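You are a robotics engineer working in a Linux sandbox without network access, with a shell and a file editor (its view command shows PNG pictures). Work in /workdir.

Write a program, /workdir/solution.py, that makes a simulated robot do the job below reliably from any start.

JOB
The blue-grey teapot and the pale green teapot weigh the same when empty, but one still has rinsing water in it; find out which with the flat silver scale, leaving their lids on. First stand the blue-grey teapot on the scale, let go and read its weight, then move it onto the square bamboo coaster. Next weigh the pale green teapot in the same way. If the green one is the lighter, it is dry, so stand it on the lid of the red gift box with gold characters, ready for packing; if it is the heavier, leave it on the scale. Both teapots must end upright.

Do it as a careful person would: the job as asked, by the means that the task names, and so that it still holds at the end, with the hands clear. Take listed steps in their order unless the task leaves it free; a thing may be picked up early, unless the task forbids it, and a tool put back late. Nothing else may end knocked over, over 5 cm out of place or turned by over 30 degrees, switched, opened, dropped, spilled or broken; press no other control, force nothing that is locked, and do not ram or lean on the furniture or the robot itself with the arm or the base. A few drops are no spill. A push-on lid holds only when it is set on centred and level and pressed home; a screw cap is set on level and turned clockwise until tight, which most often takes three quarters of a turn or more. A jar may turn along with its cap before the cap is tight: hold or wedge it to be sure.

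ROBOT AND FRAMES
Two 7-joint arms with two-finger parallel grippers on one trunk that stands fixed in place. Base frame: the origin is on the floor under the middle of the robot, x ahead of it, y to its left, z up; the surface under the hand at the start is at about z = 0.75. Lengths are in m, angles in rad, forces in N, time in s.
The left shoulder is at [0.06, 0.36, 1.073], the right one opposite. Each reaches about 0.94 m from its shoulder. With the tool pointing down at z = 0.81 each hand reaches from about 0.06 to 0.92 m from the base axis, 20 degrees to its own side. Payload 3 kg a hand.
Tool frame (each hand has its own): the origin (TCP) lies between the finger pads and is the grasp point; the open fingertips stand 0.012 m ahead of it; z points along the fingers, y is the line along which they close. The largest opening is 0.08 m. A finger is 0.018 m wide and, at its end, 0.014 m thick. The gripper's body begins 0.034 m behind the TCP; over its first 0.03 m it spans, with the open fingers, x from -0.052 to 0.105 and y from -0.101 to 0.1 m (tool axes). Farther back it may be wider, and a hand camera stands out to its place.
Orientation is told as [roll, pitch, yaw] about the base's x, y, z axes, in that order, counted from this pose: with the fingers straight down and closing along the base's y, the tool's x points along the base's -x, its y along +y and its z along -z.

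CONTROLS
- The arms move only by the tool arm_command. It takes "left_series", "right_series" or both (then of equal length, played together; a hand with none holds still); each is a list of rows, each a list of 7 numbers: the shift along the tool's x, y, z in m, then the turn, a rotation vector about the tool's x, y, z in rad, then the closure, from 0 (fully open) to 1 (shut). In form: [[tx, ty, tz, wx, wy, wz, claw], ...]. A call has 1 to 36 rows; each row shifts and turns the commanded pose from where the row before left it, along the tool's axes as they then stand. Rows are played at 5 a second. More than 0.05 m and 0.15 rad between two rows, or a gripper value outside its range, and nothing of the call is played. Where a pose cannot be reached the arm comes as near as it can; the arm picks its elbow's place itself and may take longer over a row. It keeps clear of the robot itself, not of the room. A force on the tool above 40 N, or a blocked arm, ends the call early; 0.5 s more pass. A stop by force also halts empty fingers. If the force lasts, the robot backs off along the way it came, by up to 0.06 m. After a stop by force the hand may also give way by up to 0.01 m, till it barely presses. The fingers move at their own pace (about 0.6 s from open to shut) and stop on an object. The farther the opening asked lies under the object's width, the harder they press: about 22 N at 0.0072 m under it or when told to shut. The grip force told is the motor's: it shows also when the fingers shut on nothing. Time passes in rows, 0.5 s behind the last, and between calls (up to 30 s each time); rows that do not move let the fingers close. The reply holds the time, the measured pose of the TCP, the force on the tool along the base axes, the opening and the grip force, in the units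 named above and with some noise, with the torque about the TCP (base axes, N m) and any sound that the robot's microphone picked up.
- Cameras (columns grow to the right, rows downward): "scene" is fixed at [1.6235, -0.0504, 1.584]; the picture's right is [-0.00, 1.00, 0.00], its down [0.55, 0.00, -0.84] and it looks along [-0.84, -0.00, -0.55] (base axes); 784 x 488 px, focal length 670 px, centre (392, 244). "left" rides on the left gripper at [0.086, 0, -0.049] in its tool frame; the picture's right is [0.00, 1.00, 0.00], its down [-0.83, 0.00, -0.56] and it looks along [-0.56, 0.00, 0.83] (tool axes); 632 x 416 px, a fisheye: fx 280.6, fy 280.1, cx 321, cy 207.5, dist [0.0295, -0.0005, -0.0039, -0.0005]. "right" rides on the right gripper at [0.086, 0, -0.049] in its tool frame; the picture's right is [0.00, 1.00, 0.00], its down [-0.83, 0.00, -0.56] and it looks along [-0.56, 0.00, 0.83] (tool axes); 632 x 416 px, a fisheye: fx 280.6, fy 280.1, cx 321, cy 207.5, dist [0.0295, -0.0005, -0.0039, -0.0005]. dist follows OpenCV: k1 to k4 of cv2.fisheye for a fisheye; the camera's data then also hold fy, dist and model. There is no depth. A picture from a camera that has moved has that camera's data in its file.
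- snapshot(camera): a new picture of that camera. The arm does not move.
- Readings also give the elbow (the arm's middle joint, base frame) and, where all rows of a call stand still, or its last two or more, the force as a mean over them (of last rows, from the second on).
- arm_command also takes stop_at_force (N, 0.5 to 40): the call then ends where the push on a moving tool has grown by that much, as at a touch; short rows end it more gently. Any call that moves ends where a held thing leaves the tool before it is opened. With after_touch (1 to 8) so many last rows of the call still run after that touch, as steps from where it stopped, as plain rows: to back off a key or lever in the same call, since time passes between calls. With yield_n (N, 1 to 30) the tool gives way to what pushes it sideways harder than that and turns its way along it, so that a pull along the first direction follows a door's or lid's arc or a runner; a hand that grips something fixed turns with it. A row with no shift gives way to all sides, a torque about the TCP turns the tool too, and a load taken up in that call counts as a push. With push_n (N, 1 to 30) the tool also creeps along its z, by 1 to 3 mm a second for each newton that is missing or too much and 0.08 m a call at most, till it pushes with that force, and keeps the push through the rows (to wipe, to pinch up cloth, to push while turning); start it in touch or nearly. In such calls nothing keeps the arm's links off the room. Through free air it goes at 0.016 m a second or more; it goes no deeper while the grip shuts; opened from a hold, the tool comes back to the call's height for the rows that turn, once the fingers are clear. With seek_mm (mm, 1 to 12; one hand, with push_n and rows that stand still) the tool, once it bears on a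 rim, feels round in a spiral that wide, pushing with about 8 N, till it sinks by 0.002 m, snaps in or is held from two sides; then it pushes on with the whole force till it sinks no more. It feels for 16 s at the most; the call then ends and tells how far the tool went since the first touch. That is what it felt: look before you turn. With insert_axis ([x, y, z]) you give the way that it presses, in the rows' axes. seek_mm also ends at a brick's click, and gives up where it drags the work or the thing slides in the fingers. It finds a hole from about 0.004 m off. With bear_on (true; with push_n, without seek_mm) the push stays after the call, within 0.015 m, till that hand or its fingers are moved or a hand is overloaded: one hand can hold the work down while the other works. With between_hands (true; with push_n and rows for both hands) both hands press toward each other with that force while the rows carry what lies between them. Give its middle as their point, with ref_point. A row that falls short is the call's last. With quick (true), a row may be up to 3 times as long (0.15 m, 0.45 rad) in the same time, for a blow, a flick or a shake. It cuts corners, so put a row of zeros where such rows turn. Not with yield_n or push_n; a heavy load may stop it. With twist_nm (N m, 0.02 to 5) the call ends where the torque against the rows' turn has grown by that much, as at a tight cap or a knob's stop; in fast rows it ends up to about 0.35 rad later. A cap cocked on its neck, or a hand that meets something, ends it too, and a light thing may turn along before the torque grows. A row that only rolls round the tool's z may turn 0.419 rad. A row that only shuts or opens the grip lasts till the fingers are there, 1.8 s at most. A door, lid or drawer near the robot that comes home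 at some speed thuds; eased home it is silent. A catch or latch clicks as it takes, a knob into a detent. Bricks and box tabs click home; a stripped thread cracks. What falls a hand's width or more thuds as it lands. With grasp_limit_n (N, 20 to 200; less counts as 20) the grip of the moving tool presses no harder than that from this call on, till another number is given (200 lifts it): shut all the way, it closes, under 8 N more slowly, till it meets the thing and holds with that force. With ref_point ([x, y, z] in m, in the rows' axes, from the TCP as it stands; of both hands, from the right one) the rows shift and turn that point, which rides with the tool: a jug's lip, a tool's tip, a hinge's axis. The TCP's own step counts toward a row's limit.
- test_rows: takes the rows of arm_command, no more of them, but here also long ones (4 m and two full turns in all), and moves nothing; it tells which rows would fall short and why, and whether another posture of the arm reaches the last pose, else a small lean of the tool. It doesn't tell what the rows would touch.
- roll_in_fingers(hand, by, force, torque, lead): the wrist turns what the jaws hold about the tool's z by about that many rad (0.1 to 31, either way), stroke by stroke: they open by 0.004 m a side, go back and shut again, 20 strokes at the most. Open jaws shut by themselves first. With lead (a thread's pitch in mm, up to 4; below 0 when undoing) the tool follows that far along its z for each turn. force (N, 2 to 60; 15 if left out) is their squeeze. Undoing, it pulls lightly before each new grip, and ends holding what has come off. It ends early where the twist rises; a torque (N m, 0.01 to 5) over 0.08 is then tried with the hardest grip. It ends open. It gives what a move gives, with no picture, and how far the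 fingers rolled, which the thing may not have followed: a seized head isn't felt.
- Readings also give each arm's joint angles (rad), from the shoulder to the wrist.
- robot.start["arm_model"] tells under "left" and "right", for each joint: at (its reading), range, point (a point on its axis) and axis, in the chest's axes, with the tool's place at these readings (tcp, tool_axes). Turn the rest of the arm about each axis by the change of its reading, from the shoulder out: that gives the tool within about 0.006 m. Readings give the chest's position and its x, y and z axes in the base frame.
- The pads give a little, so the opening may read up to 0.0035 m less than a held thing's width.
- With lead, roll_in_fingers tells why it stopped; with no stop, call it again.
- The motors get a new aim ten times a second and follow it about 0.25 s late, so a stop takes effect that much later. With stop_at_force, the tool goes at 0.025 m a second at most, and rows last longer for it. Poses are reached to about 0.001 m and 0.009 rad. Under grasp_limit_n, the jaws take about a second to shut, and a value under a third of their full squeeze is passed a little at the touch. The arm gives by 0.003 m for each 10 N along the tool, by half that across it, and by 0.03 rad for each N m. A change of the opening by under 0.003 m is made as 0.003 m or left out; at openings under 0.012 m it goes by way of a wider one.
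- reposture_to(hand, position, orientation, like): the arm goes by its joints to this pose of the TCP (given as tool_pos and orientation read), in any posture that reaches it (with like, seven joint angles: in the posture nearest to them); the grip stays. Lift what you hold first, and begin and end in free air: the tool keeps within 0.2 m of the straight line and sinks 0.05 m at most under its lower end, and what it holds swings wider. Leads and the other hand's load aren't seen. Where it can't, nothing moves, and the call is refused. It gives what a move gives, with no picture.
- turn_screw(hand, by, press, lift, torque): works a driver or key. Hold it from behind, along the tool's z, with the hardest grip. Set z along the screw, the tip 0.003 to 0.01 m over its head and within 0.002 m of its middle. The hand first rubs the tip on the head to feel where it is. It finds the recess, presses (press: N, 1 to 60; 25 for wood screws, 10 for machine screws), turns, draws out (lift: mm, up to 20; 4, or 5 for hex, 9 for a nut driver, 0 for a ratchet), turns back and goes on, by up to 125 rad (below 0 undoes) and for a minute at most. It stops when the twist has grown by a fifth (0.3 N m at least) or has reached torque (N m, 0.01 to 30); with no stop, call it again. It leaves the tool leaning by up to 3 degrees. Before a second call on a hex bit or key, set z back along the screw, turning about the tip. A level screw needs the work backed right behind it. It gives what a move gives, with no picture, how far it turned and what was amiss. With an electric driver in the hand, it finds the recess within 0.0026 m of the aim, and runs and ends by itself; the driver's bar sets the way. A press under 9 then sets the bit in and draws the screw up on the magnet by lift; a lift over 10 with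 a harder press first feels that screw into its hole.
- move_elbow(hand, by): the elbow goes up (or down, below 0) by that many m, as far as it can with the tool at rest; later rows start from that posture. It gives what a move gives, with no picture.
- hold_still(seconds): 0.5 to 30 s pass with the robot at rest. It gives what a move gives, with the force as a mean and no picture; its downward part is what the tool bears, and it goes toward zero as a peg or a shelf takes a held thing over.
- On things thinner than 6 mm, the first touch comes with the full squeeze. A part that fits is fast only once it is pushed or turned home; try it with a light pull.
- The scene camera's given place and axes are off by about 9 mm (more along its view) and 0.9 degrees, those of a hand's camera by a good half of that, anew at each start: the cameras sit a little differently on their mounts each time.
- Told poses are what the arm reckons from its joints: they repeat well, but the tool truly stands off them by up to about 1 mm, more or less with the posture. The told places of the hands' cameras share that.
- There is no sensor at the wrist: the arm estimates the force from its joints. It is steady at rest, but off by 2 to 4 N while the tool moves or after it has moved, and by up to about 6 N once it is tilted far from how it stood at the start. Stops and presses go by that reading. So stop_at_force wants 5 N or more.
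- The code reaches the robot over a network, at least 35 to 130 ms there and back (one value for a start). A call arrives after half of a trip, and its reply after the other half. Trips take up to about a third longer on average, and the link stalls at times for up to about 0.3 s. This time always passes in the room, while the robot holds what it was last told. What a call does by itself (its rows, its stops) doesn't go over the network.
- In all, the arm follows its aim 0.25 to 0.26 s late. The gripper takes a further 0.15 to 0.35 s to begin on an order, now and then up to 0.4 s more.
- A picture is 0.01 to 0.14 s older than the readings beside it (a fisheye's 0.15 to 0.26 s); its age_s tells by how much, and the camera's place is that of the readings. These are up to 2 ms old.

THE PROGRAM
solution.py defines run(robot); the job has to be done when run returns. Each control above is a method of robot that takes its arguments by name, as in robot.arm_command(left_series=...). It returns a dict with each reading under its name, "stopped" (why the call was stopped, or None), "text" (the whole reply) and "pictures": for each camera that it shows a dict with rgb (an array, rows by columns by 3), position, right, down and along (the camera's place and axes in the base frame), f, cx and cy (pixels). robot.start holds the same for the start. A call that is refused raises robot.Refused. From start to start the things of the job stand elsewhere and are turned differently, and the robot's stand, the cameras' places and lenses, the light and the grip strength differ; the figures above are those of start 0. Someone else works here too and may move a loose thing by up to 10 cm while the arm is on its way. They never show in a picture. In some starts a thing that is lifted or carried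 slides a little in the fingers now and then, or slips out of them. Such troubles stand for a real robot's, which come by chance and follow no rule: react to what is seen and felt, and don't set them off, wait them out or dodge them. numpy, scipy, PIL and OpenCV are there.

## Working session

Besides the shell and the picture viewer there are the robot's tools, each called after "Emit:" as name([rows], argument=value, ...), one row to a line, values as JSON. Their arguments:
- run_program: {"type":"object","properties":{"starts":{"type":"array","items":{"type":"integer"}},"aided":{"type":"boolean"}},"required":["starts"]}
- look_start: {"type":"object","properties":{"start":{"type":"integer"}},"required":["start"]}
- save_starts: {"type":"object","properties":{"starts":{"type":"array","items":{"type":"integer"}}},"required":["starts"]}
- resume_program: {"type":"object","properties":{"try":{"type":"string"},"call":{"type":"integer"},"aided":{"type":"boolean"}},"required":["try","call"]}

Start 0 reads:
clock: 0.0
left_tool_pos: [0.5219, 0.2567, 1.1068]
left_orientation: [0.0, 0.0, 0.002]
left_force: [0.0, 0.0, 0.0]
left_moment: [0.0, 0.0, 0.0]
left_gripper_width: 0.08
left_grasp_force: 0.1
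left_joint angles: [0.124, -0.25, 0.091, 2.251, 0.024, 1.14, 0.201]
left_elbow: [0.061, 0.352, 1.4001]
right_tool_pos: [0.6072, -0.3234, 1.1009]
right_orientation: [0.0, 0.0, 0.0]
right_force: [0.0, 0.0, 0.0]
right_moment: [0.0, 0.0, 0.0]
right_gripper_width: 0.08
right_grasp_force: 0.0
right_joint angles: [0.056, -0.019, 0.012, 2.012, 0.0, 1.148, 0.066]
right_elbow: [0.1361, -0.3552, 1.39]
chest position: [-0.0, 0.0001, 1.073]
chest axes: [[1.0, -0.0002, 0.0], [0.0002, 1.0, 0.0], [0.0, 0.0, 1.0]]
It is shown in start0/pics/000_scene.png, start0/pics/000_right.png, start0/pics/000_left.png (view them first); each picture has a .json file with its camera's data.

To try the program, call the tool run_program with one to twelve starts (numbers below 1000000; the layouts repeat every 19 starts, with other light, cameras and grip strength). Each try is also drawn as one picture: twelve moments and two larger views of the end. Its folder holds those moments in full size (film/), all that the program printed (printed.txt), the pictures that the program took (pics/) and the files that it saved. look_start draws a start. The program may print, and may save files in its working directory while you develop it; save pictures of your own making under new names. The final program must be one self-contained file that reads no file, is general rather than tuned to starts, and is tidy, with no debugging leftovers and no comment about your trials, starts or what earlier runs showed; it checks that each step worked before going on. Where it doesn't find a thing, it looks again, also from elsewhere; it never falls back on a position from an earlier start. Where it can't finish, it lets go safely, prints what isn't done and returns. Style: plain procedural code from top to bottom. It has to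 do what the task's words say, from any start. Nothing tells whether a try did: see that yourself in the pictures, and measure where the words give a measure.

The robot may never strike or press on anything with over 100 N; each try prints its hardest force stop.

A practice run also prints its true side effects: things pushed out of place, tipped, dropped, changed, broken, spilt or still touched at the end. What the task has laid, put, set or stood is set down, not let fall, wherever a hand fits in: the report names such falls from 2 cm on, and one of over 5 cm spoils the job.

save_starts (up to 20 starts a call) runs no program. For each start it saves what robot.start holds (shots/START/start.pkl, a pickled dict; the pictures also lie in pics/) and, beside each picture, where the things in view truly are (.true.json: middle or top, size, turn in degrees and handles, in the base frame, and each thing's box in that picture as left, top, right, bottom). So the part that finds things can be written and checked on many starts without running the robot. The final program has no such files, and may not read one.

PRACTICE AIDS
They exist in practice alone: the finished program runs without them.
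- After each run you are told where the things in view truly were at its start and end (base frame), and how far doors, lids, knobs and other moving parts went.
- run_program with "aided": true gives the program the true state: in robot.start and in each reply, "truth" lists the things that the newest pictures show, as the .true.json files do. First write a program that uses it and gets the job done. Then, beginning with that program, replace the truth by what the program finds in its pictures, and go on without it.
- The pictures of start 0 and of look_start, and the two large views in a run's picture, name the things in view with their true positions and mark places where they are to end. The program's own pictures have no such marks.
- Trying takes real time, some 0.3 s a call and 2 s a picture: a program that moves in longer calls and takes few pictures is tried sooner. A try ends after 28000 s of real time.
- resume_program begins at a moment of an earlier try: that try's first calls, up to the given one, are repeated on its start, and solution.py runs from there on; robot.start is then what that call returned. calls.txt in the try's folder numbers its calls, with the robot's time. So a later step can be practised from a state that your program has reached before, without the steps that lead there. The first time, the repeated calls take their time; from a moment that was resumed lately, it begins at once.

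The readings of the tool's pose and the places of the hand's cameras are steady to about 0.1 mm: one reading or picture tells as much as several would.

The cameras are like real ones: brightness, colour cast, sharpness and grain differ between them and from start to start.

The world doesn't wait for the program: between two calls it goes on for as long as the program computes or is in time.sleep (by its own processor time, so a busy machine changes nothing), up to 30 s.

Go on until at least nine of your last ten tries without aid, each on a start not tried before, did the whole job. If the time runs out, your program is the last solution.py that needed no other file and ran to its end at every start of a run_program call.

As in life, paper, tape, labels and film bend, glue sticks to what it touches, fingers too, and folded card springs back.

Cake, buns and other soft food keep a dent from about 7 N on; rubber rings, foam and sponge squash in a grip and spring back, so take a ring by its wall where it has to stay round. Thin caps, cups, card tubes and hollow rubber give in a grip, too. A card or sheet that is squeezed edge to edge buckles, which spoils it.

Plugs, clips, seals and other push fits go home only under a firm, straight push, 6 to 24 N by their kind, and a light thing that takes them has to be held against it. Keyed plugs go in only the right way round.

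```bash
cd /workdir; ls -laR . | head -50; cat start0/pics/*.json; nproc; python3 -c "import sys, numpy, scipy, cv2, PIL; print(sys.version, numpy.__version__, scipy.__version__, cv2.__version__, PIL.__version__)"
```

```text
.:
total 16
drwxr-xr-x  4 agent agent 4096 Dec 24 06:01 .
drwxr-xr-x 22 root  root  4096 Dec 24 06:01 ..
drwxr-xr-x  2 agent agent 4096 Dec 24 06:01 pics
drwxr-xr-x  3 agent agent 4096 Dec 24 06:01 start0

./pics:
total 8
drwxr-xr-x 2 agent agent 4096 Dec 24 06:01 .
drwxr-xr-x 4 agent agent 4096 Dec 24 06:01 ..

./start0:
total 12
drwxr-xr-x 3 agent agent 4096 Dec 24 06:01 .
drwxr-xr-x 4 agent agent 4096 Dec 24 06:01 ..
drwxr-xr-x 2 agent agent 4096 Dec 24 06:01 pics

./start0/pics:
total 1344
drwxr-xr-x 2 agent agent   4096 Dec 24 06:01 .
drwxr-xr-x 3 agent agent   4096 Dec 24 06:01 ..
-rw-r--r-- 1 agent agent    274 Jan  1  1970 000_left.json
-rw-r--r-- 1 agent agent 377395 Jan  1  1970 000_left.png
-rw-r--r-- 1 agent agent    274 Jan  1  1970 000_right.json
-rw-r--r-- 1 agent agent 404568 Jan  1  1970 000_right.png
-rw-r--r-- 1 agent agent    193 Jan  1  1970 000_scene.json
-rw-r--r-- 1 agent agent 567870 Jan  1  1970 000_scene.png
{"position": [0.435, 0.2565, 1.1554], "right": [-0.0003, 1.0, -0.0017], "down": [0.8267, 0.0013, 0.5626], "along": [0.5626, -0.0012, -0.8267], "f": 280.6, "cx": 321.0, "cy": 207.5, "fy": 280.1, "dist": [0.0295, -0.0005, -0.0039, -0.0005], "model": "fisheye", "age_s": 0.256}{"position": [0.5201, -0.3228, 1.1504], "right": [0.0009, 1.0, -0.0018], "down": [0.8268, 0.0002, 0.5624], "along": [0.5624, -0.002, -0.8268], "f": 280.6, "cx": 321.0, "cy": 207.5, "fy": 280.1, "dist": [0.0295, -0.0005, -0.0039, -0.0005], "model": "fisheye", "age_s": 0.202}{"position": [1.6235, -0.0504, 1.584], "right": [-0.0043, 1.0, 0.0], "down":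 [0.5456, 0.0024, -0.838], "along": [-0.838, -0.0036, -0.5456], "f": 670.4, "cx": 392.0, "cy": 244.0, "age_s": 0.084}2
3.13.15 (main, Aug  5 2026, 12:25:43) [GCC 15.3.0] 2.3.5 1.16.1 4.12.0 12.3.0
```

View /workdir/start0/pics/000_scene.png

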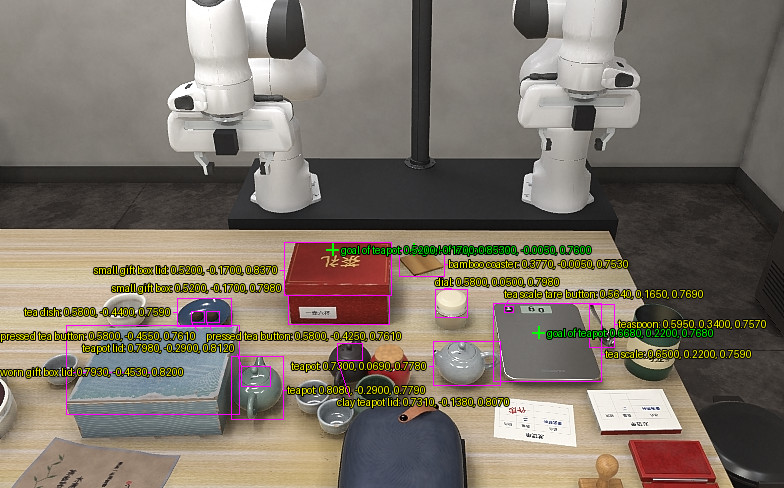

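View /workdir/start0/pics/000_right.png

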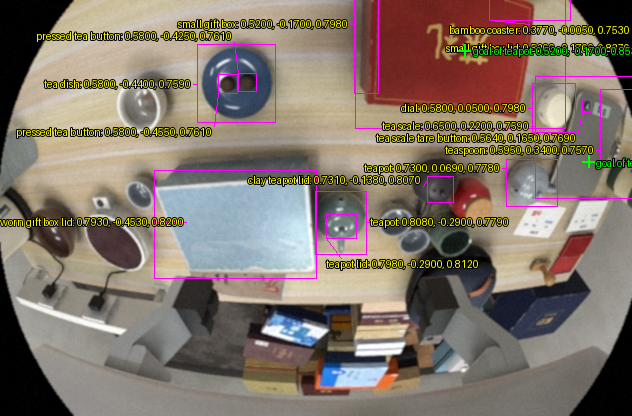

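View /workdir/start0/pics/000_left.png

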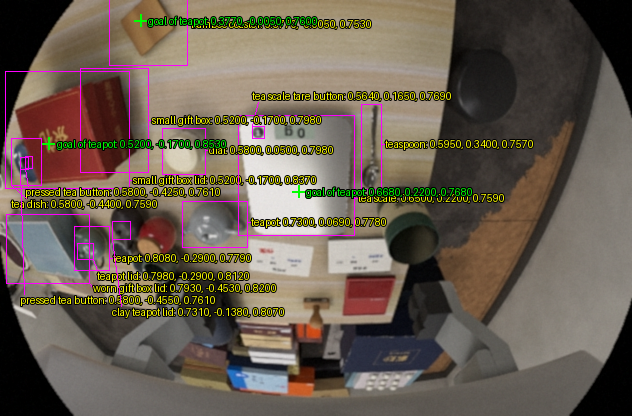

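Emit:
save_starts(starts=[0,1,2,3,4,5,6,7,8,9,10,11,12,13,14,15,16,17,18])

```text
shots/0: start.pkl, pics/000_scene.true.json, pics/000_right.true.json, pics/000_left.true.json
shots/1: start.pkl, pics/000_scene.true.json, pics/000_right.true.json, pics/000_left.true.json
shots/2: start.pkl, pics/000_scene.true.json, pics/000_right.true.json, pics/000_left.true.json
shots/3: start.pkl, pics/000_scene.true.json, pics/000_right.true.json, pics/000_left.true.json
shots/4: start.pkl, pics/000_scene.true.json, pics/000_right.true.json, pics/000_left.true.json
shots/5: start.pkl, pics/000_scene.true.json, pics/000_right.true.json, pics/000_left.true.json
shots/6: start.pkl, pics/000_scene.true.json, pics/000_right.true.json, pics/000_left.true.json
shots/7: start.pkl, pics/000_scene.true.json, pics/000_right.true.json, pics/000_left.true.json
shots/8: start.pkl, pics/000_scene.true.json, pics/000_right.true.json, pics/000_left.true.json
shots/9: start.pkl, pics/000_scene.true.json, pics/000_right.true.json, pics/000_left.true.json
shots/10: start.pkl, pics/000_scene.true.json, pics/000_right.true.json, pics/000_left.true.json
shots/11: start.pkl, pics/000_scene.true.json, pics/000_right.true.json, pics/000_left.true.json
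shots/12: start.pkl, pics/000_scene.true.json, pics/000_right.true.json, pics/000_left.true.json
shots/13: start.pkl, pics/000_scene.true.json, pics/000_right.true.json, pics/000_left.true.json
shots/14: start.pkl, pics/000_scene.true.json, pics/000_right.true.json, pics/000_left.true.json
shots/15: start.pkl, pics/000_scene.true.json, pics/000_right.true.json, pics/000_left.true.json
shots/16: start.pkl, pics/000_scene.true.json, pics/000_right.true.json, pics/000_left.true.json
shots/17: start.pkl, pics/000_scene.true.json, pics/000_right.true.json, pics/000_left.true.json
shots/18: start.pkl, pics/000_scene.true.json, pics/000_right.true.json, pics/000_left.true.json
```

```bash
cd /workdir; ls -R shots/0; cat shots/0/pics/000_scene.true.json; python3 -c "
import pickle
d=pickle.load(open('shots/0/start.pkl','rb'))
for k,v in d.items():
    if k=='pictures':
        for c,p in v.items(): print(c,{a:(b if a!='rgb' else b.shape) for a,b in p.items()})
    else: print(k,':',v)
"
```

```text
shots/0:
pics
start.pkl

shots/0/pics:
000_left.json
000_left.png
000_left.true.json
000_right.json
000_right.png
000_right.true.json
000_scene.json
000_scene.png
000_scene.true.json
{"time_s": 0.0, "things": [{"name": "teapot", "centre": [0.73, 0.069, 0.778], "size": [0.121, 0.085, 0.056], "yaw": -90.0, "tilt": 0, "foot_top_z": [0.75, 0.806], "handles": [[0.73, 0.124, 0.784]], "box": [433, 341, 500, 385]}, {"name": "tea scale pan", "top": [0.668, 0.22, 0.768], "size": [0.146, 0.14], "yaw": -90.0}, {"name": "bamboo coaster", "centre": [0.377, -0.005, 0.753], "size": [0.075, 0.075, 0.007], "yaw": 27.0, "tilt": 0, "foot_top_z": [0.75, 0.757], "box": [399, 250, 444, 276]}, {"name": "teapot", "centre": [0.808, -0.29, 0.779], "size": [0.127, 0.085, 0.058], "yaw": -178.0, "tilt": 0, "foot_top_z":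 [0.75, 0.808], "handles": [[0.866, -0.288, 0.785]], "box": [231, 356, 283, 419]}, {"name": "small gift box lid", "centre": [0.52, -0.17, 0.837], "size": [0.2, 0.15, 0.026], "yaw": -90.0, "tilt": 0, "foot_top_z": [0.824, 0.85], "box": [284, 242, 391, 295]}, {"name": "tea scale tare button", "centre": [0.564, 0.165, 0.769], "handles": [[0.564, 0.165, 0.771]], "moves": "slides", "axis": [0.0, 0.0, -1.0], "now": -0.0, "shut_open": [0.0, 0.002], "box": [504, 306, 513, 312]}, {"name": "teapot lid", "centre": [0.798, -0.29, 0.812], "size": [0.047, 0.047, 0.027], "yaw": -18.0, "tilt": 0, "foot_top_z": [0.798, 0.825], "box": [241, 366, 270, 386]}, {"name": "worn gift box lid", "centre": [0.793, -0.453, 0.82], "size": [0.235, 0.185, 0.024], "yaw": -88.0, "tilt": 0, "foot_top_z": [0.808, 0.832], "box": [66, 325, 239, 414]}, {"name": "pressed tea button", "centre": [0.58, -0.425, 0.761], "size": [0.025, 0.025, 0.014], "yaw": -90.0, "tilt": 0, "foot_top_z": [0.754, 0.768], "box": [206, 311, 219, 322]}, {"name": "tea dish", "centre": [0.58, -0.44, 0.759], "size": [0.104, 0.104, 0.018], "yaw": -90.0, "tilt": 0, "foot_top_z": [0.75, 0.768], "box": [177, 298, 231, 326]}, {"name": "pressed tea button", "centre": [0.58, -0.455, 0.761], "size": [0.025, 0.025, 0.014], "yaw": -90.0, "tilt": 0, "foot_top_z": [0.754, 0.768], "box": [191, 311, 204, 322]}, {"name": "tea scale", "centre": [0.65, 0.22, 0.759], "size": [0.17, 0.22, 0.018], "yaw": -90.0, "tilt": 0, "foot_top_z": [0.75, 0.768], "box": [493, 303, 601, 381]}, {"name": "teaspoon", "centre": [0.595, 0.34, 0.757], "size": [0.14, 0.029, 0.014], "yaw": 0.0, "tilt": 0, "foot_top_z": [0.75, 0.764], "handles": [[0.576, 0.34, 0.757]], "box": [589, 304, 614, 347]}, {"name": "clay teapot lid", "centre": [0.731, -0.138, 0.807], "size": [0.042, 0.042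, 0.027], "yaw": -90.0, "tilt": 0, "foot_top_z": [0.794, 0.821], "box": [337, 343, 362, 360]}, {"name": "small gift box", "centre": [0.52, -0.17, 0.798], "size": [0.192, 0.142, 0.096], "yaw": -90.0, "tilt": 0, "foot_top_z": [0.75, 0.846], "box": [288, 295, 389, 324]}, {"name": "dial", "centre": [0.58, 0.05, 0.798], "moves": "turns", "axis": [0.0, 0.0, -1.0], "pivot": [0.58, 0.05, 0.789], "now": 0.0, "shut_open": [0.0, 355.0], "box": [435, 289, 467, 317]}]}stopped : None
text : clock: 0.0
left_tool_pos: [0.5219, 0.2567, 1.1068]
left_orientation: [0.0, 0.0, 0.002]
left_force: [0.0, 0.0, 0.0]
left_moment: [0.0, 0.0, 0.0]
left_gripper_width: 0.08
left_grasp_force: 0.1
left_joint angles: [0.124, -0.25, 0.091, 2.251, 0.024, 1.14, 0.201]
left_elbow: [0.061, 0.352, 1.4001]
right_tool_pos: [0.6072, -0.3234, 1.1009]
right_orientation: [0.0, 0.0, 0.0]
right_force: [0.0, 0.0, 0.0]
right_moment: [0.0, 0.0, 0.0]
right_gripper_width: 0.08
right_grasp_force: 0.0
right_joint angles: [0.056, -0.019, 0.012, 2.012, 0.0, 1.148, 0.066]
right_elbow: [0.1361, -0.3552, 1.39]
chest position: [-0.0, 0.0001, 1.073]
chest axes: [[1.0, -0.0002, 0.0], [0.0002, 1.0, 0.0], [0.0, 0.0, 1.0]]
clock : 0.0
left_tool_pos : [0.5219, 0.2567, 1.1068]
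left_orientation : [0.0, 0.0, 0.002]
left_force : [0.0, 0.0, 0.0]
left_moment : [0.0, 0.0, 0.0]
left_gripper_width : 0.08
left_grasp_force : 0.1
left_joint angles : [0.124, -0.25, 0.091, 2.251, 0.024, 1.14, 0.201]
left_elbow : [0.061, 0.352, 1.4001]
right_tool_pos : [0.6072, -0.3234, 1.1009]
right_orientation : [0.0, 0.0, 0.0]
right_force : [0.0, 0.0, 0.0]
right_moment : [0.0, 0.0, 0.0]
right_gripper_width : 0.08
right_grasp_force : 0.0
right_joint angles : [0.056, -0.019, 0.012, 2.012, 0.0, 1.148, 0.066]
right_elbow : [0.1361, -0.3552, 1.39]
chest position : [-0.0, 0.0001, 1.073]
chest axes : [[1.0, -0.0002, 0.0], [0.0002, 1.0, 0.0], [0.0, 0.0, 1.0]]
scene {'position': array([ 1.6235, -0.0504,  1.584 ]), 'right': array([-0.0043,  1.    ,  0.    ]), 'down': array([ 0.5456,  0.0024, -0.838 ]), 'along': array([-0.838 , -0.0036, -0.5456]), 'f': 670.4, 'cx': 392.0, 'cy': 244.0, 'age_s': 0.084, 'rgb': (488, 784, 3)}
right {'position': array([ 0.5201, -0.3228,  1.1504]), 'right': array([ 9.0e-04,  1.0e+00, -1.8e-03]), 'down': array([8.268e-01, 2.000e-04, 5.624e-01]), 'along': array([ 0.5624, -0.002 , -0.8268]), 'f': 280.6, 'cx': 321.0, 'cy': 207.5, 'fy': 280.1, 'dist': array([ 0.0295, -0.0005, -0.0039, -0.0005]), 'model': 'fisheye', 'age_s': 0.202, 'rgb': (416, 632, 3)}
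left {'position': array([0.435 , 0.2565, 1.1554]), 'right': array([-3.0e-04,  1.0e+00, -1.7e-03]), 'down': array([0.8267, 0.0013, 0.5626]), 'along': array([ 0.5626, -0.0012, -0.8267]), 'f': 280.6, 'cx': 321.0, 'cy': 207.5, 'fy': 280.1, 'dist': array([ 0.0295, -0.0005, -0.0039, -0.0005]), 'model': 'fisheye', 'age_s': 0.256, 'rgb': (416, 632, 3)}
arm_model : {'left': {'at': [0.12305, -0.24976, 0.09006, 2.2513, 0.02478, 1.1397, 0.20106], 'range': [[-2.86234, 2.86234], [-1.72788, 1.72788], [-2.86234, 2.86234], [0.10472, 3.03687], [-2.86234, 2.86234], [-0.57596, 3.12414], [-3.64774, 2.07694]], 'point': [[0.06, 0.36, 0.0], [0.06, 0.36, 0.0], [-0.0175, 0.3696, 0.3062], [0.0606, 0.3525, 0.3265], [0.4358, 0.2743, 0.2408], [0.4358, 0.2743, 0.2408], [0.522, 0.2568, 0.1337]], 'axis': [[0.0, 0.0, -1.0], [0.1228, 0.9924, 0.0], [0.2452, -0.0303, -0.969], [0.2087, 0.9777, 0.0222], [-0.8902, 0.1805, 0.4183], [0.1987, 0.9801, -0.0003], [0.0005, 0.0002, 1.0]], 'slides': [False, False, False, False, False, False, False], 'tcp': [0.522, 0.2568, 0.0337], 'tool_axes': [[-1.0, -0.0012, 0.0005], [-0.0012, 1.0, -0.0002], [-0.0005, -0.0002, -1.0]]}, 'right': {'at': [0.05515, -0.01868, 0.01187, 2.01289, 0.0, 1.1479, 0.0672], 'range': [[-2.86234, 2.86234], [-1.72788, 1.72788], [-2.86234, 2.86234], [0.10472, 3.03687], [-2.86234, 2.86234], [-0.57596, 3.12414], [-3.64774, 2.07694]], 'point': [[0.06, -0.36, 0.0], [0.06, -0.36, 0.0], [0.0541, -0.3603, 0.3159], [0.1364, -0.3548, 0.3175], [0.5195, -0.3291, 0.235], [0.5195, -0.3291, 0.235], [0.6073, -0.3233, 0.1279]], 'axis': [[0.0, 0.0, 1.0], [-0.0552, 0.9985, 0.0], [-0.0187, -0.001, 0.9998], [-0.0669, 0.9978, -0.0002], [0.9097, 0.0609, -0.4108], [-0.0669, 0.9978, -0.0002], [-0.0004, -0.0002, -1.0]], 'slides': [False, False, False, False, False, False, False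], 'tcp': [0.6073, -0.3233, 0.0279], 'tool_axes': [[-1.0, 0.0002, 0.0004], [0.0002, 1.0, -0.0002], [-0.0004, -0.0002, -1.0]]}}
```

```bash
cd /workdir; mkdir -p v; cat > mont.py <<'E'
import pickle,cv2,numpy as np,sys
def load(s): return pickle.load(open(f'/workdir/shots/{s}/start.pkl','rb'))
if __name__=='__main__':
  for g in range(0,19,4):
    ims=[]
    for s in range(g,g+4):
        im=load(min(s,18))['pictures']['scene']['rgb'][:,:,::-1].copy()
        cv2.putText(im,str(s),(10,30),0,1,(0,255,255),2)
        ims.append(im)
    cv2.imwrite(f'v/m{g}.png',np.vstack([np.hstack(ims[:2]),np.hstack(ims[2:])]))
E
python3 mont.py
python3 - <<'E'
import json,pickle
for s in range(19):
    d=pickle.load(open(f'/workdir/shots/{s}/start.pkl','rb'))
    print('==',s,d['left_tool_pos'],d['right_tool_pos'],d['left_orientation'],d['right_orientation'],d['pictures']['scene']['position'],d['pictures']['scene']['f'],d['chest position'])
    T=json.load(open(f'/workdir/shots/{s}/pics/000_scene.true.json'))['things']
    for t in sorted(T,key=lambda t:t['name']):
        if t['name'] in('teapot','tea scale','bamboo coaster','small gift box lid','teapot lid'):
            print('  ',t['name'],t.get('centre'),t.get('size'),t.get('yaw'),t.get('foot_top_z'),t.get('handles',''))
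E
```

```text
== 0 [0.5219, 0.2567, 1.1068] [0.6072, -0.3234, 1.1009] [0.0, 0.0, 0.002] [0.0, 0.0, 0.0] [ 1.6235 -0.0504  1.584 ] 670.4 [-0.0, 0.0001, 1.073]
   bamboo coaster [0.377, -0.005, 0.753] [0.075, 0.075, 0.007] 27.0 [0.75, 0.757] 
   small gift box lid [0.52, -0.17, 0.837] [0.2, 0.15, 0.026] -90.0 [0.824, 0.85] 
   tea scale [0.65, 0.22, 0.759] [0.17, 0.22, 0.018] -90.0 [0.75, 0.768] 
   teapot [0.73, 0.069, 0.778] [0.121, 0.085, 0.056] -90.0 [0.75, 0.806] [[0.73, 0.124, 0.784]]
   teapot [0.808, -0.29, 0.779] [0.127, 0.085, 0.058] -178.0 [0.75, 0.808] [[0.866, -0.288, 0.785]]
   teapot lid [0.798, -0.29, 0.812] [0.047, 0.047, 0.027] -18.0 [0.798, 0.825] 
== 1 [0.5961, 0.2421, 1.0871] [0.4772, -0.2036, 1.0501] [-0.001, 0.0, 0.0] [0.0, 0.002, -0.001] [ 0.9942 -0.6463  1.4364] 505.2 [-0.0001, -0.0001, 1.0729]
   bamboo coaster [0.442, 0.205, 0.753] [0.075, 0.075, 0.007] 1.0 [0.75, 0.757] 
   small gift box lid [0.52, -0.17, 0.837] [0.2, 0.15, 0.026] -90.0 [0.824, 0.85] 
   tea scale [0.65, 0.22, 0.759] [0.17, 0.22, 0.018] -90.0 [0.75, 0.768] 
   teapot [0.73, 0.069, 0.778] [0.121, 0.085, 0.056] -90.0 [0.75, 0.806] [[0.73, 0.124, 0.784]]
   teapot [0.808, -0.29, 0.779] [0.127, 0.085, 0.058] -178.0 [0.75, 0.808] [[0.866, -0.288, 0.785]]
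   teapot lid [0.73, 0.06, 0.81] [0.047, 0.047, 0.027] -20.0 [0.796, 0.823] 
== 2 [0.6134, 0.2479, 1.1024] [0.5388, -0.2268, 1.1221] [0.0, 0.0, 0.0] [0.0, 0.0, 0.0] [1.1297 0.2259 1.5312] 618.7 [0.0001, -0.0, 1.0731]
   bamboo coaster [0.301, 0.024, 0.753] [0.075, 0.075, 0.007] -29.0 [0.75, 0.757] 
   small gift box lid [0.47, -0.22, 0.837] [0.2, 0.15, 0.026] -90.0 [0.824, 0.85] 
   tea scale [0.6, 0.17, 0.759] [0.17, 0.22, 0.018] -90.0 [0.75, 0.768] 
   teapot [0.68, 0.019, 0.778] [0.121, 0.085, 0.056] -90.0 [0.75, 0.806] [[0.68, 0.074, 0.784]]
   teapot [0.758, -0.34, 0.779] [0.127, 0.085, 0.058] -178.0 [0.75, 0.808] [[0.816, -0.337, 0.785]]
   teapot lid [0.68, 0.01, 0.81] [0.047, 0.047, 0.027] -20.0 [0.796, 0.823] 
== 3 [0.5197, 0.1354, 1.0204] [0.5588, -0.3427, 1.0647] [0.0, 0.0, 0.0] [0.0, 0.0, 0.0] [ 0.9665 -0.6345  1.4797] 518.3 [-0.0, -0.0001, 1.0731]
   bamboo coaster [0.439, -0.016, 0.753] [0.075, 0.075, 0.007] 84.0 [0.75, 0.757] 
   small gift box lid [0.47, -0.22, 0.837] [0.2, 0.15, 0.026] -90.0 [0.824, 0.85] 
   tea scale [0.6, 0.17, 0.759] [0.17, 0.22, 0.018] -90.0 [0.75, 0.768] 
   teapot [0.68, 0.019, 0.778] [0.121, 0.085, 0.056] -90.0 [0.75, 0.806] [[0.68, 0.075, 0.784]]
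   teapot [0.758, -0.34, 0.779] [0.127, 0.085, 0.058] -178.0 [0.75, 0.808] [[0.816, -0.337, 0.785]]
   teapot lid [0.68, 0.01, 0.81] [0.047, 0.047, 0.027] -19.0 [0.796, 0.823] 
   teapot lid [0.748, -0.34, 0.812] [0.047, 0.047, 0.027] -18.0 [0.798, 0.825] 
== 4 [0.5607, 0.242, 1.0167] [0.5014, -0.1702, 1.043] [0.0, 0.0, 0.0] [0.0, 0.0, 0.0] [0.868  0.7318 1.3978] 622.4 [0.0, 0.0, 1.0731]
   bamboo coaster [0.322, 0.242, 0.753] [0.075, 0.075, 0.007] -79.0 [0.75, 0.757] 
   small gift box lid [0.52, -0.17, 0.837] [0.2, 0.15, 0.026] -90.0 [0.824, 0.85] 
   tea scale [0.65, 0.22, 0.759] [0.17, 0.22, 0.018] -90.0 [0.75, 0.768] 
   teapot [0.73, 0.069, 0.778] [0.121, 0.085, 0.056] -90.0 [0.75, 0.806] [[0.73, 0.125, 0.784]]
   teapot [0.808, -0.29, 0.779] [0.127, 0.085, 0.058] -178.0 [0.75, 0.808] [[0.866, -0.287, 0.785]]
   teapot lid [0.73, 0.06, 0.81] [0.047, 0.047, 0.027] -19.0 [0.796, 0.823] 
== 5 [0.5641, 0.3163, 1.0804] [0.5031, -0.1945, 1.0285] [0.0, 0.0, 0.0] [0.0, 0.0, 0.0] [1.1128 0.069  1.658 ] 573.9 [-0.0001, 0.0, 1.073]
   bamboo coaster [0.411, 0.041, 0.753] [0.075, 0.075, 0.007] 153.0 [0.75, 0.757] 
   small gift box lid [0.52, -0.12, 0.837] [0.2, 0.15, 0.026] -90.0 [0.824, 0.85] 
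   tea scale [0.65, 0.27, 0.759] [0.17, 0.22, 0.018] -90.0 [0.75, 0.768] 
   teapot [0.73, 0.119, 0.778] [0.121, 0.085, 0.056] -90.0 [0.75, 0.806] [[0.73, 0.175, 0.784]]
   teapot [0.808, -0.24, 0.779] [0.127, 0.085, 0.058] -178.0 [0.75, 0.808] [[0.866, -0.237, 0.785]]
== 6 [0.4847, 0.2255, 1.0449] [0.4993, -0.1476, 1.0745] [0.0, 0.0, -0.002] [-0.002, 0.0, 0.0] [1.1516 0.7323 1.8264] 670.4 [-0.0002, -0.0001, 1.0729]
   bamboo coaster [0.295, 0.194, 0.753] [0.075, 0.075, 0.007] 172.0 [0.75, 0.757] 
   small gift box lid [0.52, -0.12, 0.837] [0.2, 0.15, 0.026] -90.0 [0.824, 0.85] 
   tea scale [0.65, 0.27, 0.759] [0.17, 0.22, 0.018] -90.0 [0.75, 0.768] 
   teapot [0.73, 0.119, 0.778] [0.121, 0.085, 0.056] -90.0 [0.75, 0.806] [[0.73, 0.175, 0.784]]
   teapot [0.808, -0.24, 0.779] [0.127, 0.085, 0.058] -178.0 [0.75, 0.808] [[0.866, -0.237, 0.785]]
   teapot lid [0.73, 0.11, 0.81] [0.047, 0.047, 0.027] -19.0 [0.796, 0.823] 
== 7 [0.519, 0.2972, 1.11] [0.5511, -0.1262, 1.0745] [0.0, 0.0, 0.0] [-0.002, 0.0, 0.002] [1.1536 0.4922 1.9633] 670.4 [0.0001, -0.0, 1.0729]
   bamboo coaster [0.35, 0.043, 0.753] [0.075, 0.075, 0.007] -75.0 [0.75, 0.757] 
   small gift box lid [0.52, -0.12, 0.837] [0.2, 0.15, 0.026] -90.0 [0.824, 0.85] 
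   tea scale [0.65, 0.27, 0.759] [0.17, 0.22, 0.018] -90.0 [0.75, 0.768] 
   teapot [0.73, 0.119, 0.778] [0.121, 0.085, 0.056] -90.0 [0.75, 0.806] [[0.73, 0.175, 0.784]]
   teapot [0.808, -0.24, 0.779] [0.127, 0.085, 0.058] -178.0 [0.75, 0.808] [[0.866, -0.237, 0.785]]
   teapot lid [0.798, -0.24, 0.812] [0.047, 0.047, 0.027] -18.0 [0.798, 0.825] 
== 8 [0.5811, 0.1896, 1.0217] [0.4938, -0.2244, 1.0987] [0.0, 0.0, 0.0] [0.002, 0.002, -0.003] [0.9113 0.278  1.7379] 579.3 [-0.0, -0.0001, 1.0729]
   bamboo coaster [0.269, -0.04, 0.753] [0.075, 0.075, 0.007] 71.0 [0.75, 0.757] 
   small gift box lid [0.52, -0.22, 0.837] [0.2, 0.15, 0.026] -90.0 [0.824, 0.85] 
   tea scale [0.65, 0.17, 0.759] [0.17, 0.22, 0.018] -90.0 [0.75, 0.768] 
   teapot [0.73, 0.019, 0.778] [0.121, 0.085, 0.056] -90.0 [0.75, 0.806] [[0.73, 0.074, 0.784]]
   teapot [0.808, -0.34, 0.779] [0.127, 0.085, 0.058] -178.0 [0.75, 0.808] [[0.866, -0.338, 0.785]]
   teapot lid [0.73, 0.01, 0.81] [0.047, 0.047, 0.027] -20.0 [0.796, 0.823] 
== 9 [0.6023, 0.3481, 1.0334] [0.5335, -0.1964, 1.0964] [0.0, 0.0, 0.0] [0.001, 0.0, 0.0] [1.252  0.0901 1.5132] 608.5 [-0.0001, 0.0, 1.0728]
   bamboo coaster [0.375, 0.052, 0.753] [0.075, 0.075, 0.007] 18.0 [0.75, 0.757] 
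   small gift box lid [0.52, -0.12, 0.837] [0.2, 0.15, 0.026] -90.0 [0.824, 0.85] 
   tea scale [0.65, 0.27, 0.759] [0.17, 0.22, 0.018] -90.0 [0.75, 0.768] 
   teapot [0.73, 0.119, 0.778] [0.121, 0.085, 0.056] -90.0 [0.75, 0.806] [[0.73, 0.174, 0.784]]
   teapot [0.808, -0.24, 0.779] [0.127, 0.085, 0.058] -178.0 [0.75, 0.808] [[0.866, -0.238, 0.785]]
   teapot lid [0.73, 0.11, 0.81] [0.047, 0.047, 0.027] -20.0 [0.796, 0.823] 
== 10 [0.5346, 0.3937, 1.1048] [0.597, -0.1027, 1.0799] [0.0, 0.0, 0.0] [0.0, 0.0, 0.0] [ 1.3266 -0.444   1.826 ] 658.4 [0.0, -0.0001, 1.0731]
   bamboo coaster [0.429, 0.246, 0.753] [0.075, 0.075, 0.007] -148.0 [0.75, 0.757] 
   small gift box lid [0.52, -0.12, 0.837] [0.2, 0.15, 0.026] -90.0 [0.824, 0.85] 
   teapot [0.73, 0.119, 0.778] [0.121, 0.085, 0.056] -90.0 [0.75, 0.806] [[0.73, 0.175, 0.784]]
   teapot [0.808, -0.24, 0.779] [0.127, 0.085, 0.058] -178.0 [0.75, 0.808] [[0.866, -0.237, 0.785]]
   teapot lid [0.798, -0.24, 0.812] [0.047, 0.047, 0.027] -18.0 [0.798, 0.825] 
   teapot lid [0.73, 0.11, 0.81] [0.047, 0.047, 0.027] -19.0 [0.796, 0.823] 
== 11 [0.4801, 0.2442, 1.1128] [0.6262, -0.1602, 1.0704] [0.0, 0.0, -0.005] [0.0, 0.0, -0.002] [1.1499 0.2241 1.5842] 600.3 [0.0, -0.0001, 1.0729]
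   bamboo coaster [0.408, 0.256, 0.753] [0.075, 0.075, 0.007] -173.0 [0.75, 0.757] 
   small gift box lid [0.52, -0.17, 0.837] [0.2, 0.15, 0.026] -90.0 [0.824, 0.85] 
   teapot [0.73, 0.069, 0.778] [0.121, 0.085, 0.056] -90.0 [0.75, 0.806] [[0.73, 0.124, 0.784]]
   teapot [0.808, -0.29, 0.779] [0.127, 0.085, 0.058] -178.0 [0.75, 0.808] [[0.866, -0.288, 0.785]]
   teapot lid [0.798, -0.29, 0.812] [0.047, 0.047, 0.027] -18.0 [0.798, 0.825] 
   teapot lid [0.73, 0.06, 0.81] [0.047, 0.047, 0.027] -20.0 [0.796, 0.823] 
== 12 [0.5236, 0.2458, 1.0584] [0.5432, -0.1977, 1.1065] [0.0, 0.0, 0.0] [0.0, 0.0, 0.0] [1.3155 0.2823 1.894 ] 670.4 [0.0001, 0.0, 1.0731]
   bamboo coaster [0.268, 0.037, 0.753] [0.075, 0.075, 0.007] 118.0 [0.75, 0.757] 
   small gift box lid [0.52, -0.22, 0.837] [0.2, 0.15, 0.026] -90.0 [0.824, 0.85] 
   tea scale [0.65, 0.17, 0.759] [0.17, 0.22, 0.018] -90.0 [0.75, 0.768] 
   teapot [0.73, 0.019, 0.778] [0.121, 0.085, 0.056] -90.0 [0.75, 0.806] [[0.73, 0.074, 0.784]]
   teapot [0.808, -0.34, 0.779] [0.127, 0.085, 0.058] -178.0 [0.75, 0.808] [[0.866, -0.338, 0.785]]
== 13 [0.5804, 0.2615, 1.033] [0.579, -0.2464, 1.0881] [0.0, 0.0, -0.002] [0.0, -0.002, 0.0] [1.2157e+00 6.0000e-04 1.6140e+00] 562.5 [0.0, -0.0001, 1.0731]
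   bamboo coaster [0.351, 0.205, 0.753] [0.075, 0.075, 0.007] -179.0 [0.75, 0.757] 
   small gift box lid [0.57, -0.17, 0.837] [0.2, 0.15, 0.026] -90.0 [0.824, 0.85] 
   tea scale [0.7, 0.22, 0.759] [0.17, 0.22, 0.018] -90.0 [0.75, 0.768] 
   teapot [0.78, 0.069, 0.778] [0.121, 0.085, 0.056] -90.0 [0.75, 0.806] [[0.78, 0.124, 0.784]]
   teapot [0.858, -0.29, 0.779] [0.127, 0.085, 0.058] -178.0 [0.75, 0.808] [[0.916, -0.288, 0.785]]
   teapot lid [0.78, 0.06, 0.81] [0.047, 0.047, 0.027] -20.0 [0.796, 0.823] 
== 14 [0.544, 0.2408, 1.053] [0.474, -0.2023, 1.0956] [0.0, 0.0, 0.0] [0.0, 0.0, 0.0] [0.9225 0.5744 1.5602] 596.4 [0.0001, -0.0, 1.0728]
   bamboo coaster [0.423, 0.274, 0.753] [0.075, 0.075, 0.007] -112.0 [0.75, 0.757] 
   small gift box lid [0.52, -0.17, 0.837] [0.2, 0.15, 0.026] -90.0 [0.824, 0.85] 
   tea scale [0.65, 0.22, 0.759] [0.17, 0.22, 0.018] -90.0 [0.75, 0.768] 
   teapot [0.73, 0.069, 0.778] [0.121, 0.085, 0.056] -90.0 [0.75, 0.806] [[0.73, 0.125, 0.784]]
   teapot [0.808, -0.29, 0.779] [0.127, 0.085, 0.058] -178.0 [0.75, 0.808] [[0.866, -0.287, 0.785]]
   teapot lid [0.73, 0.06, 0.81] [0.047, 0.047, 0.027] -19.0 [0.796, 0.823] 
== 15 [0.5162, 0.1574, 1.1036] [0.6043, -0.3479, 1.0224] [0.002, 0.0, -0.004] [0.0, 0.0, 0.0] [1.0576 0.5103 1.5274] 596.8 [-0.0, 0.0, 1.0729]
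   bamboo coaster [0.402, -0.141, 0.753] [0.075, 0.075, 0.007] 141.0 [0.75, 0.757] 
   small gift box lid [0.57, -0.17, 0.837] [0.2, 0.15, 0.026] -90.0 [0.824, 0.85] 
   teapot [0.78, 0.069, 0.778] [0.121, 0.085, 0.056] -90.0 [0.75, 0.806] [[0.78, 0.124, 0.784]]
   teapot [0.858, -0.29, 0.779] [0.127, 0.085, 0.058] -178.0 [0.75, 0.808] [[0.916, -0.288, 0.785]]
   teapot lid [0.848, -0.29, 0.812] [0.047, 0.047, 0.027] -18.0 [0.798, 0.825] 
== 16 [0.4809, 0.3009, 1.08] [0.5204, -0.1561, 1.074] [0.0, 0.0, 0.0] [0.0, 0.0, 0.0] [1.0147 0.4976 1.5886] 590.6 [-0.0001, 0.0, 1.073]
   bamboo coaster [0.322, -0.073, 0.753] [0.075, 0.075, 0.007] -175.0 [0.75, 0.757] 
   small gift box lid [0.52, -0.12, 0.837] [0.2, 0.15, 0.026] -90.0 [0.824, 0.85] 
   tea scale [0.65, 0.27, 0.759] [0.17, 0.22, 0.018] -90.0 [0.75, 0.768] 
   teapot [0.73, 0.119, 0.778] [0.121, 0.085, 0.056] -90.0 [0.75, 0.806] [[0.73, 0.174, 0.784]]
   teapot [0.808, -0.24, 0.779] [0.127, 0.085, 0.058] -178.0 [0.75, 0.808] [[0.866, -0.238, 0.785]]
== 17 [0.5451, 0.3577, 1.0745] [0.5288, -0.1521, 1.027] [0.0, 0.0, 0.0] [0.0, 0.0, 0.0] [1.2178 0.3151 1.4952] 626.4 [-0.0002, -0.0, 1.0732]
   bamboo coaster [0.27, 0.207, 0.753] [0.075, 0.075, 0.007] -121.0 [0.75, 0.757] 
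   small gift box lid [0.52, -0.12, 0.837] [0.2, 0.15, 0.026] -90.0 [0.824, 0.85] 
   tea scale [0.65, 0.27, 0.759] [0.17, 0.22, 0.018] -90.0 [0.75, 0.768] 
   teapot [0.73, 0.119, 0.778] [0.121, 0.085, 0.056] -90.0 [0.75, 0.806] [[0.73, 0.174, 0.784]]
   teapot [0.808, -0.24, 0.779] [0.127, 0.085, 0.058] -178.0 [0.75, 0.808] [[0.866, -0.238, 0.785]]
   teapot lid [0.798, -0.24, 0.812] [0.047, 0.047, 0.027] -18.0 [0.798, 0.825] 
== 18 [0.608, 0.2663, 1.1172] [0.5779, -0.2198, 1.0451] [0.0, 0.002, 0.0] [0.0, 0.0, -0.002] [1.3005 0.0399 1.4382] 632.8 [-0.0001, 0.0002, 1.0729]
   bamboo coaster [0.366, -0.02, 0.753] [0.075, 0.075, 0.007] 48.0 [0.75, 0.757] 
   small gift box lid [0.52, -0.17, 0.837] [0.2, 0.15, 0.026] -90.0 [0.824, 0.85] 
   tea scale [0.65, 0.22, 0.759] [0.17, 0.22, 0.018] -90.0 [0.75, 0.768] 
   teapot [0.73, 0.069, 0.778] [0.121, 0.085, 0.056] -90.0 [0.75, 0.806] [[0.73, 0.124, 0.784]]
   teapot [0.808, -0.29, 0.779] [0.127, 0.085, 0.058] -178.0 [0.75, 0.808] [[0.866, -0.288, 0.785]]
   teapot lid [0.798, -0.29, 0.812] [0.047, 0.047, 0.027] -18.0 [0.798, 0.825] 
```

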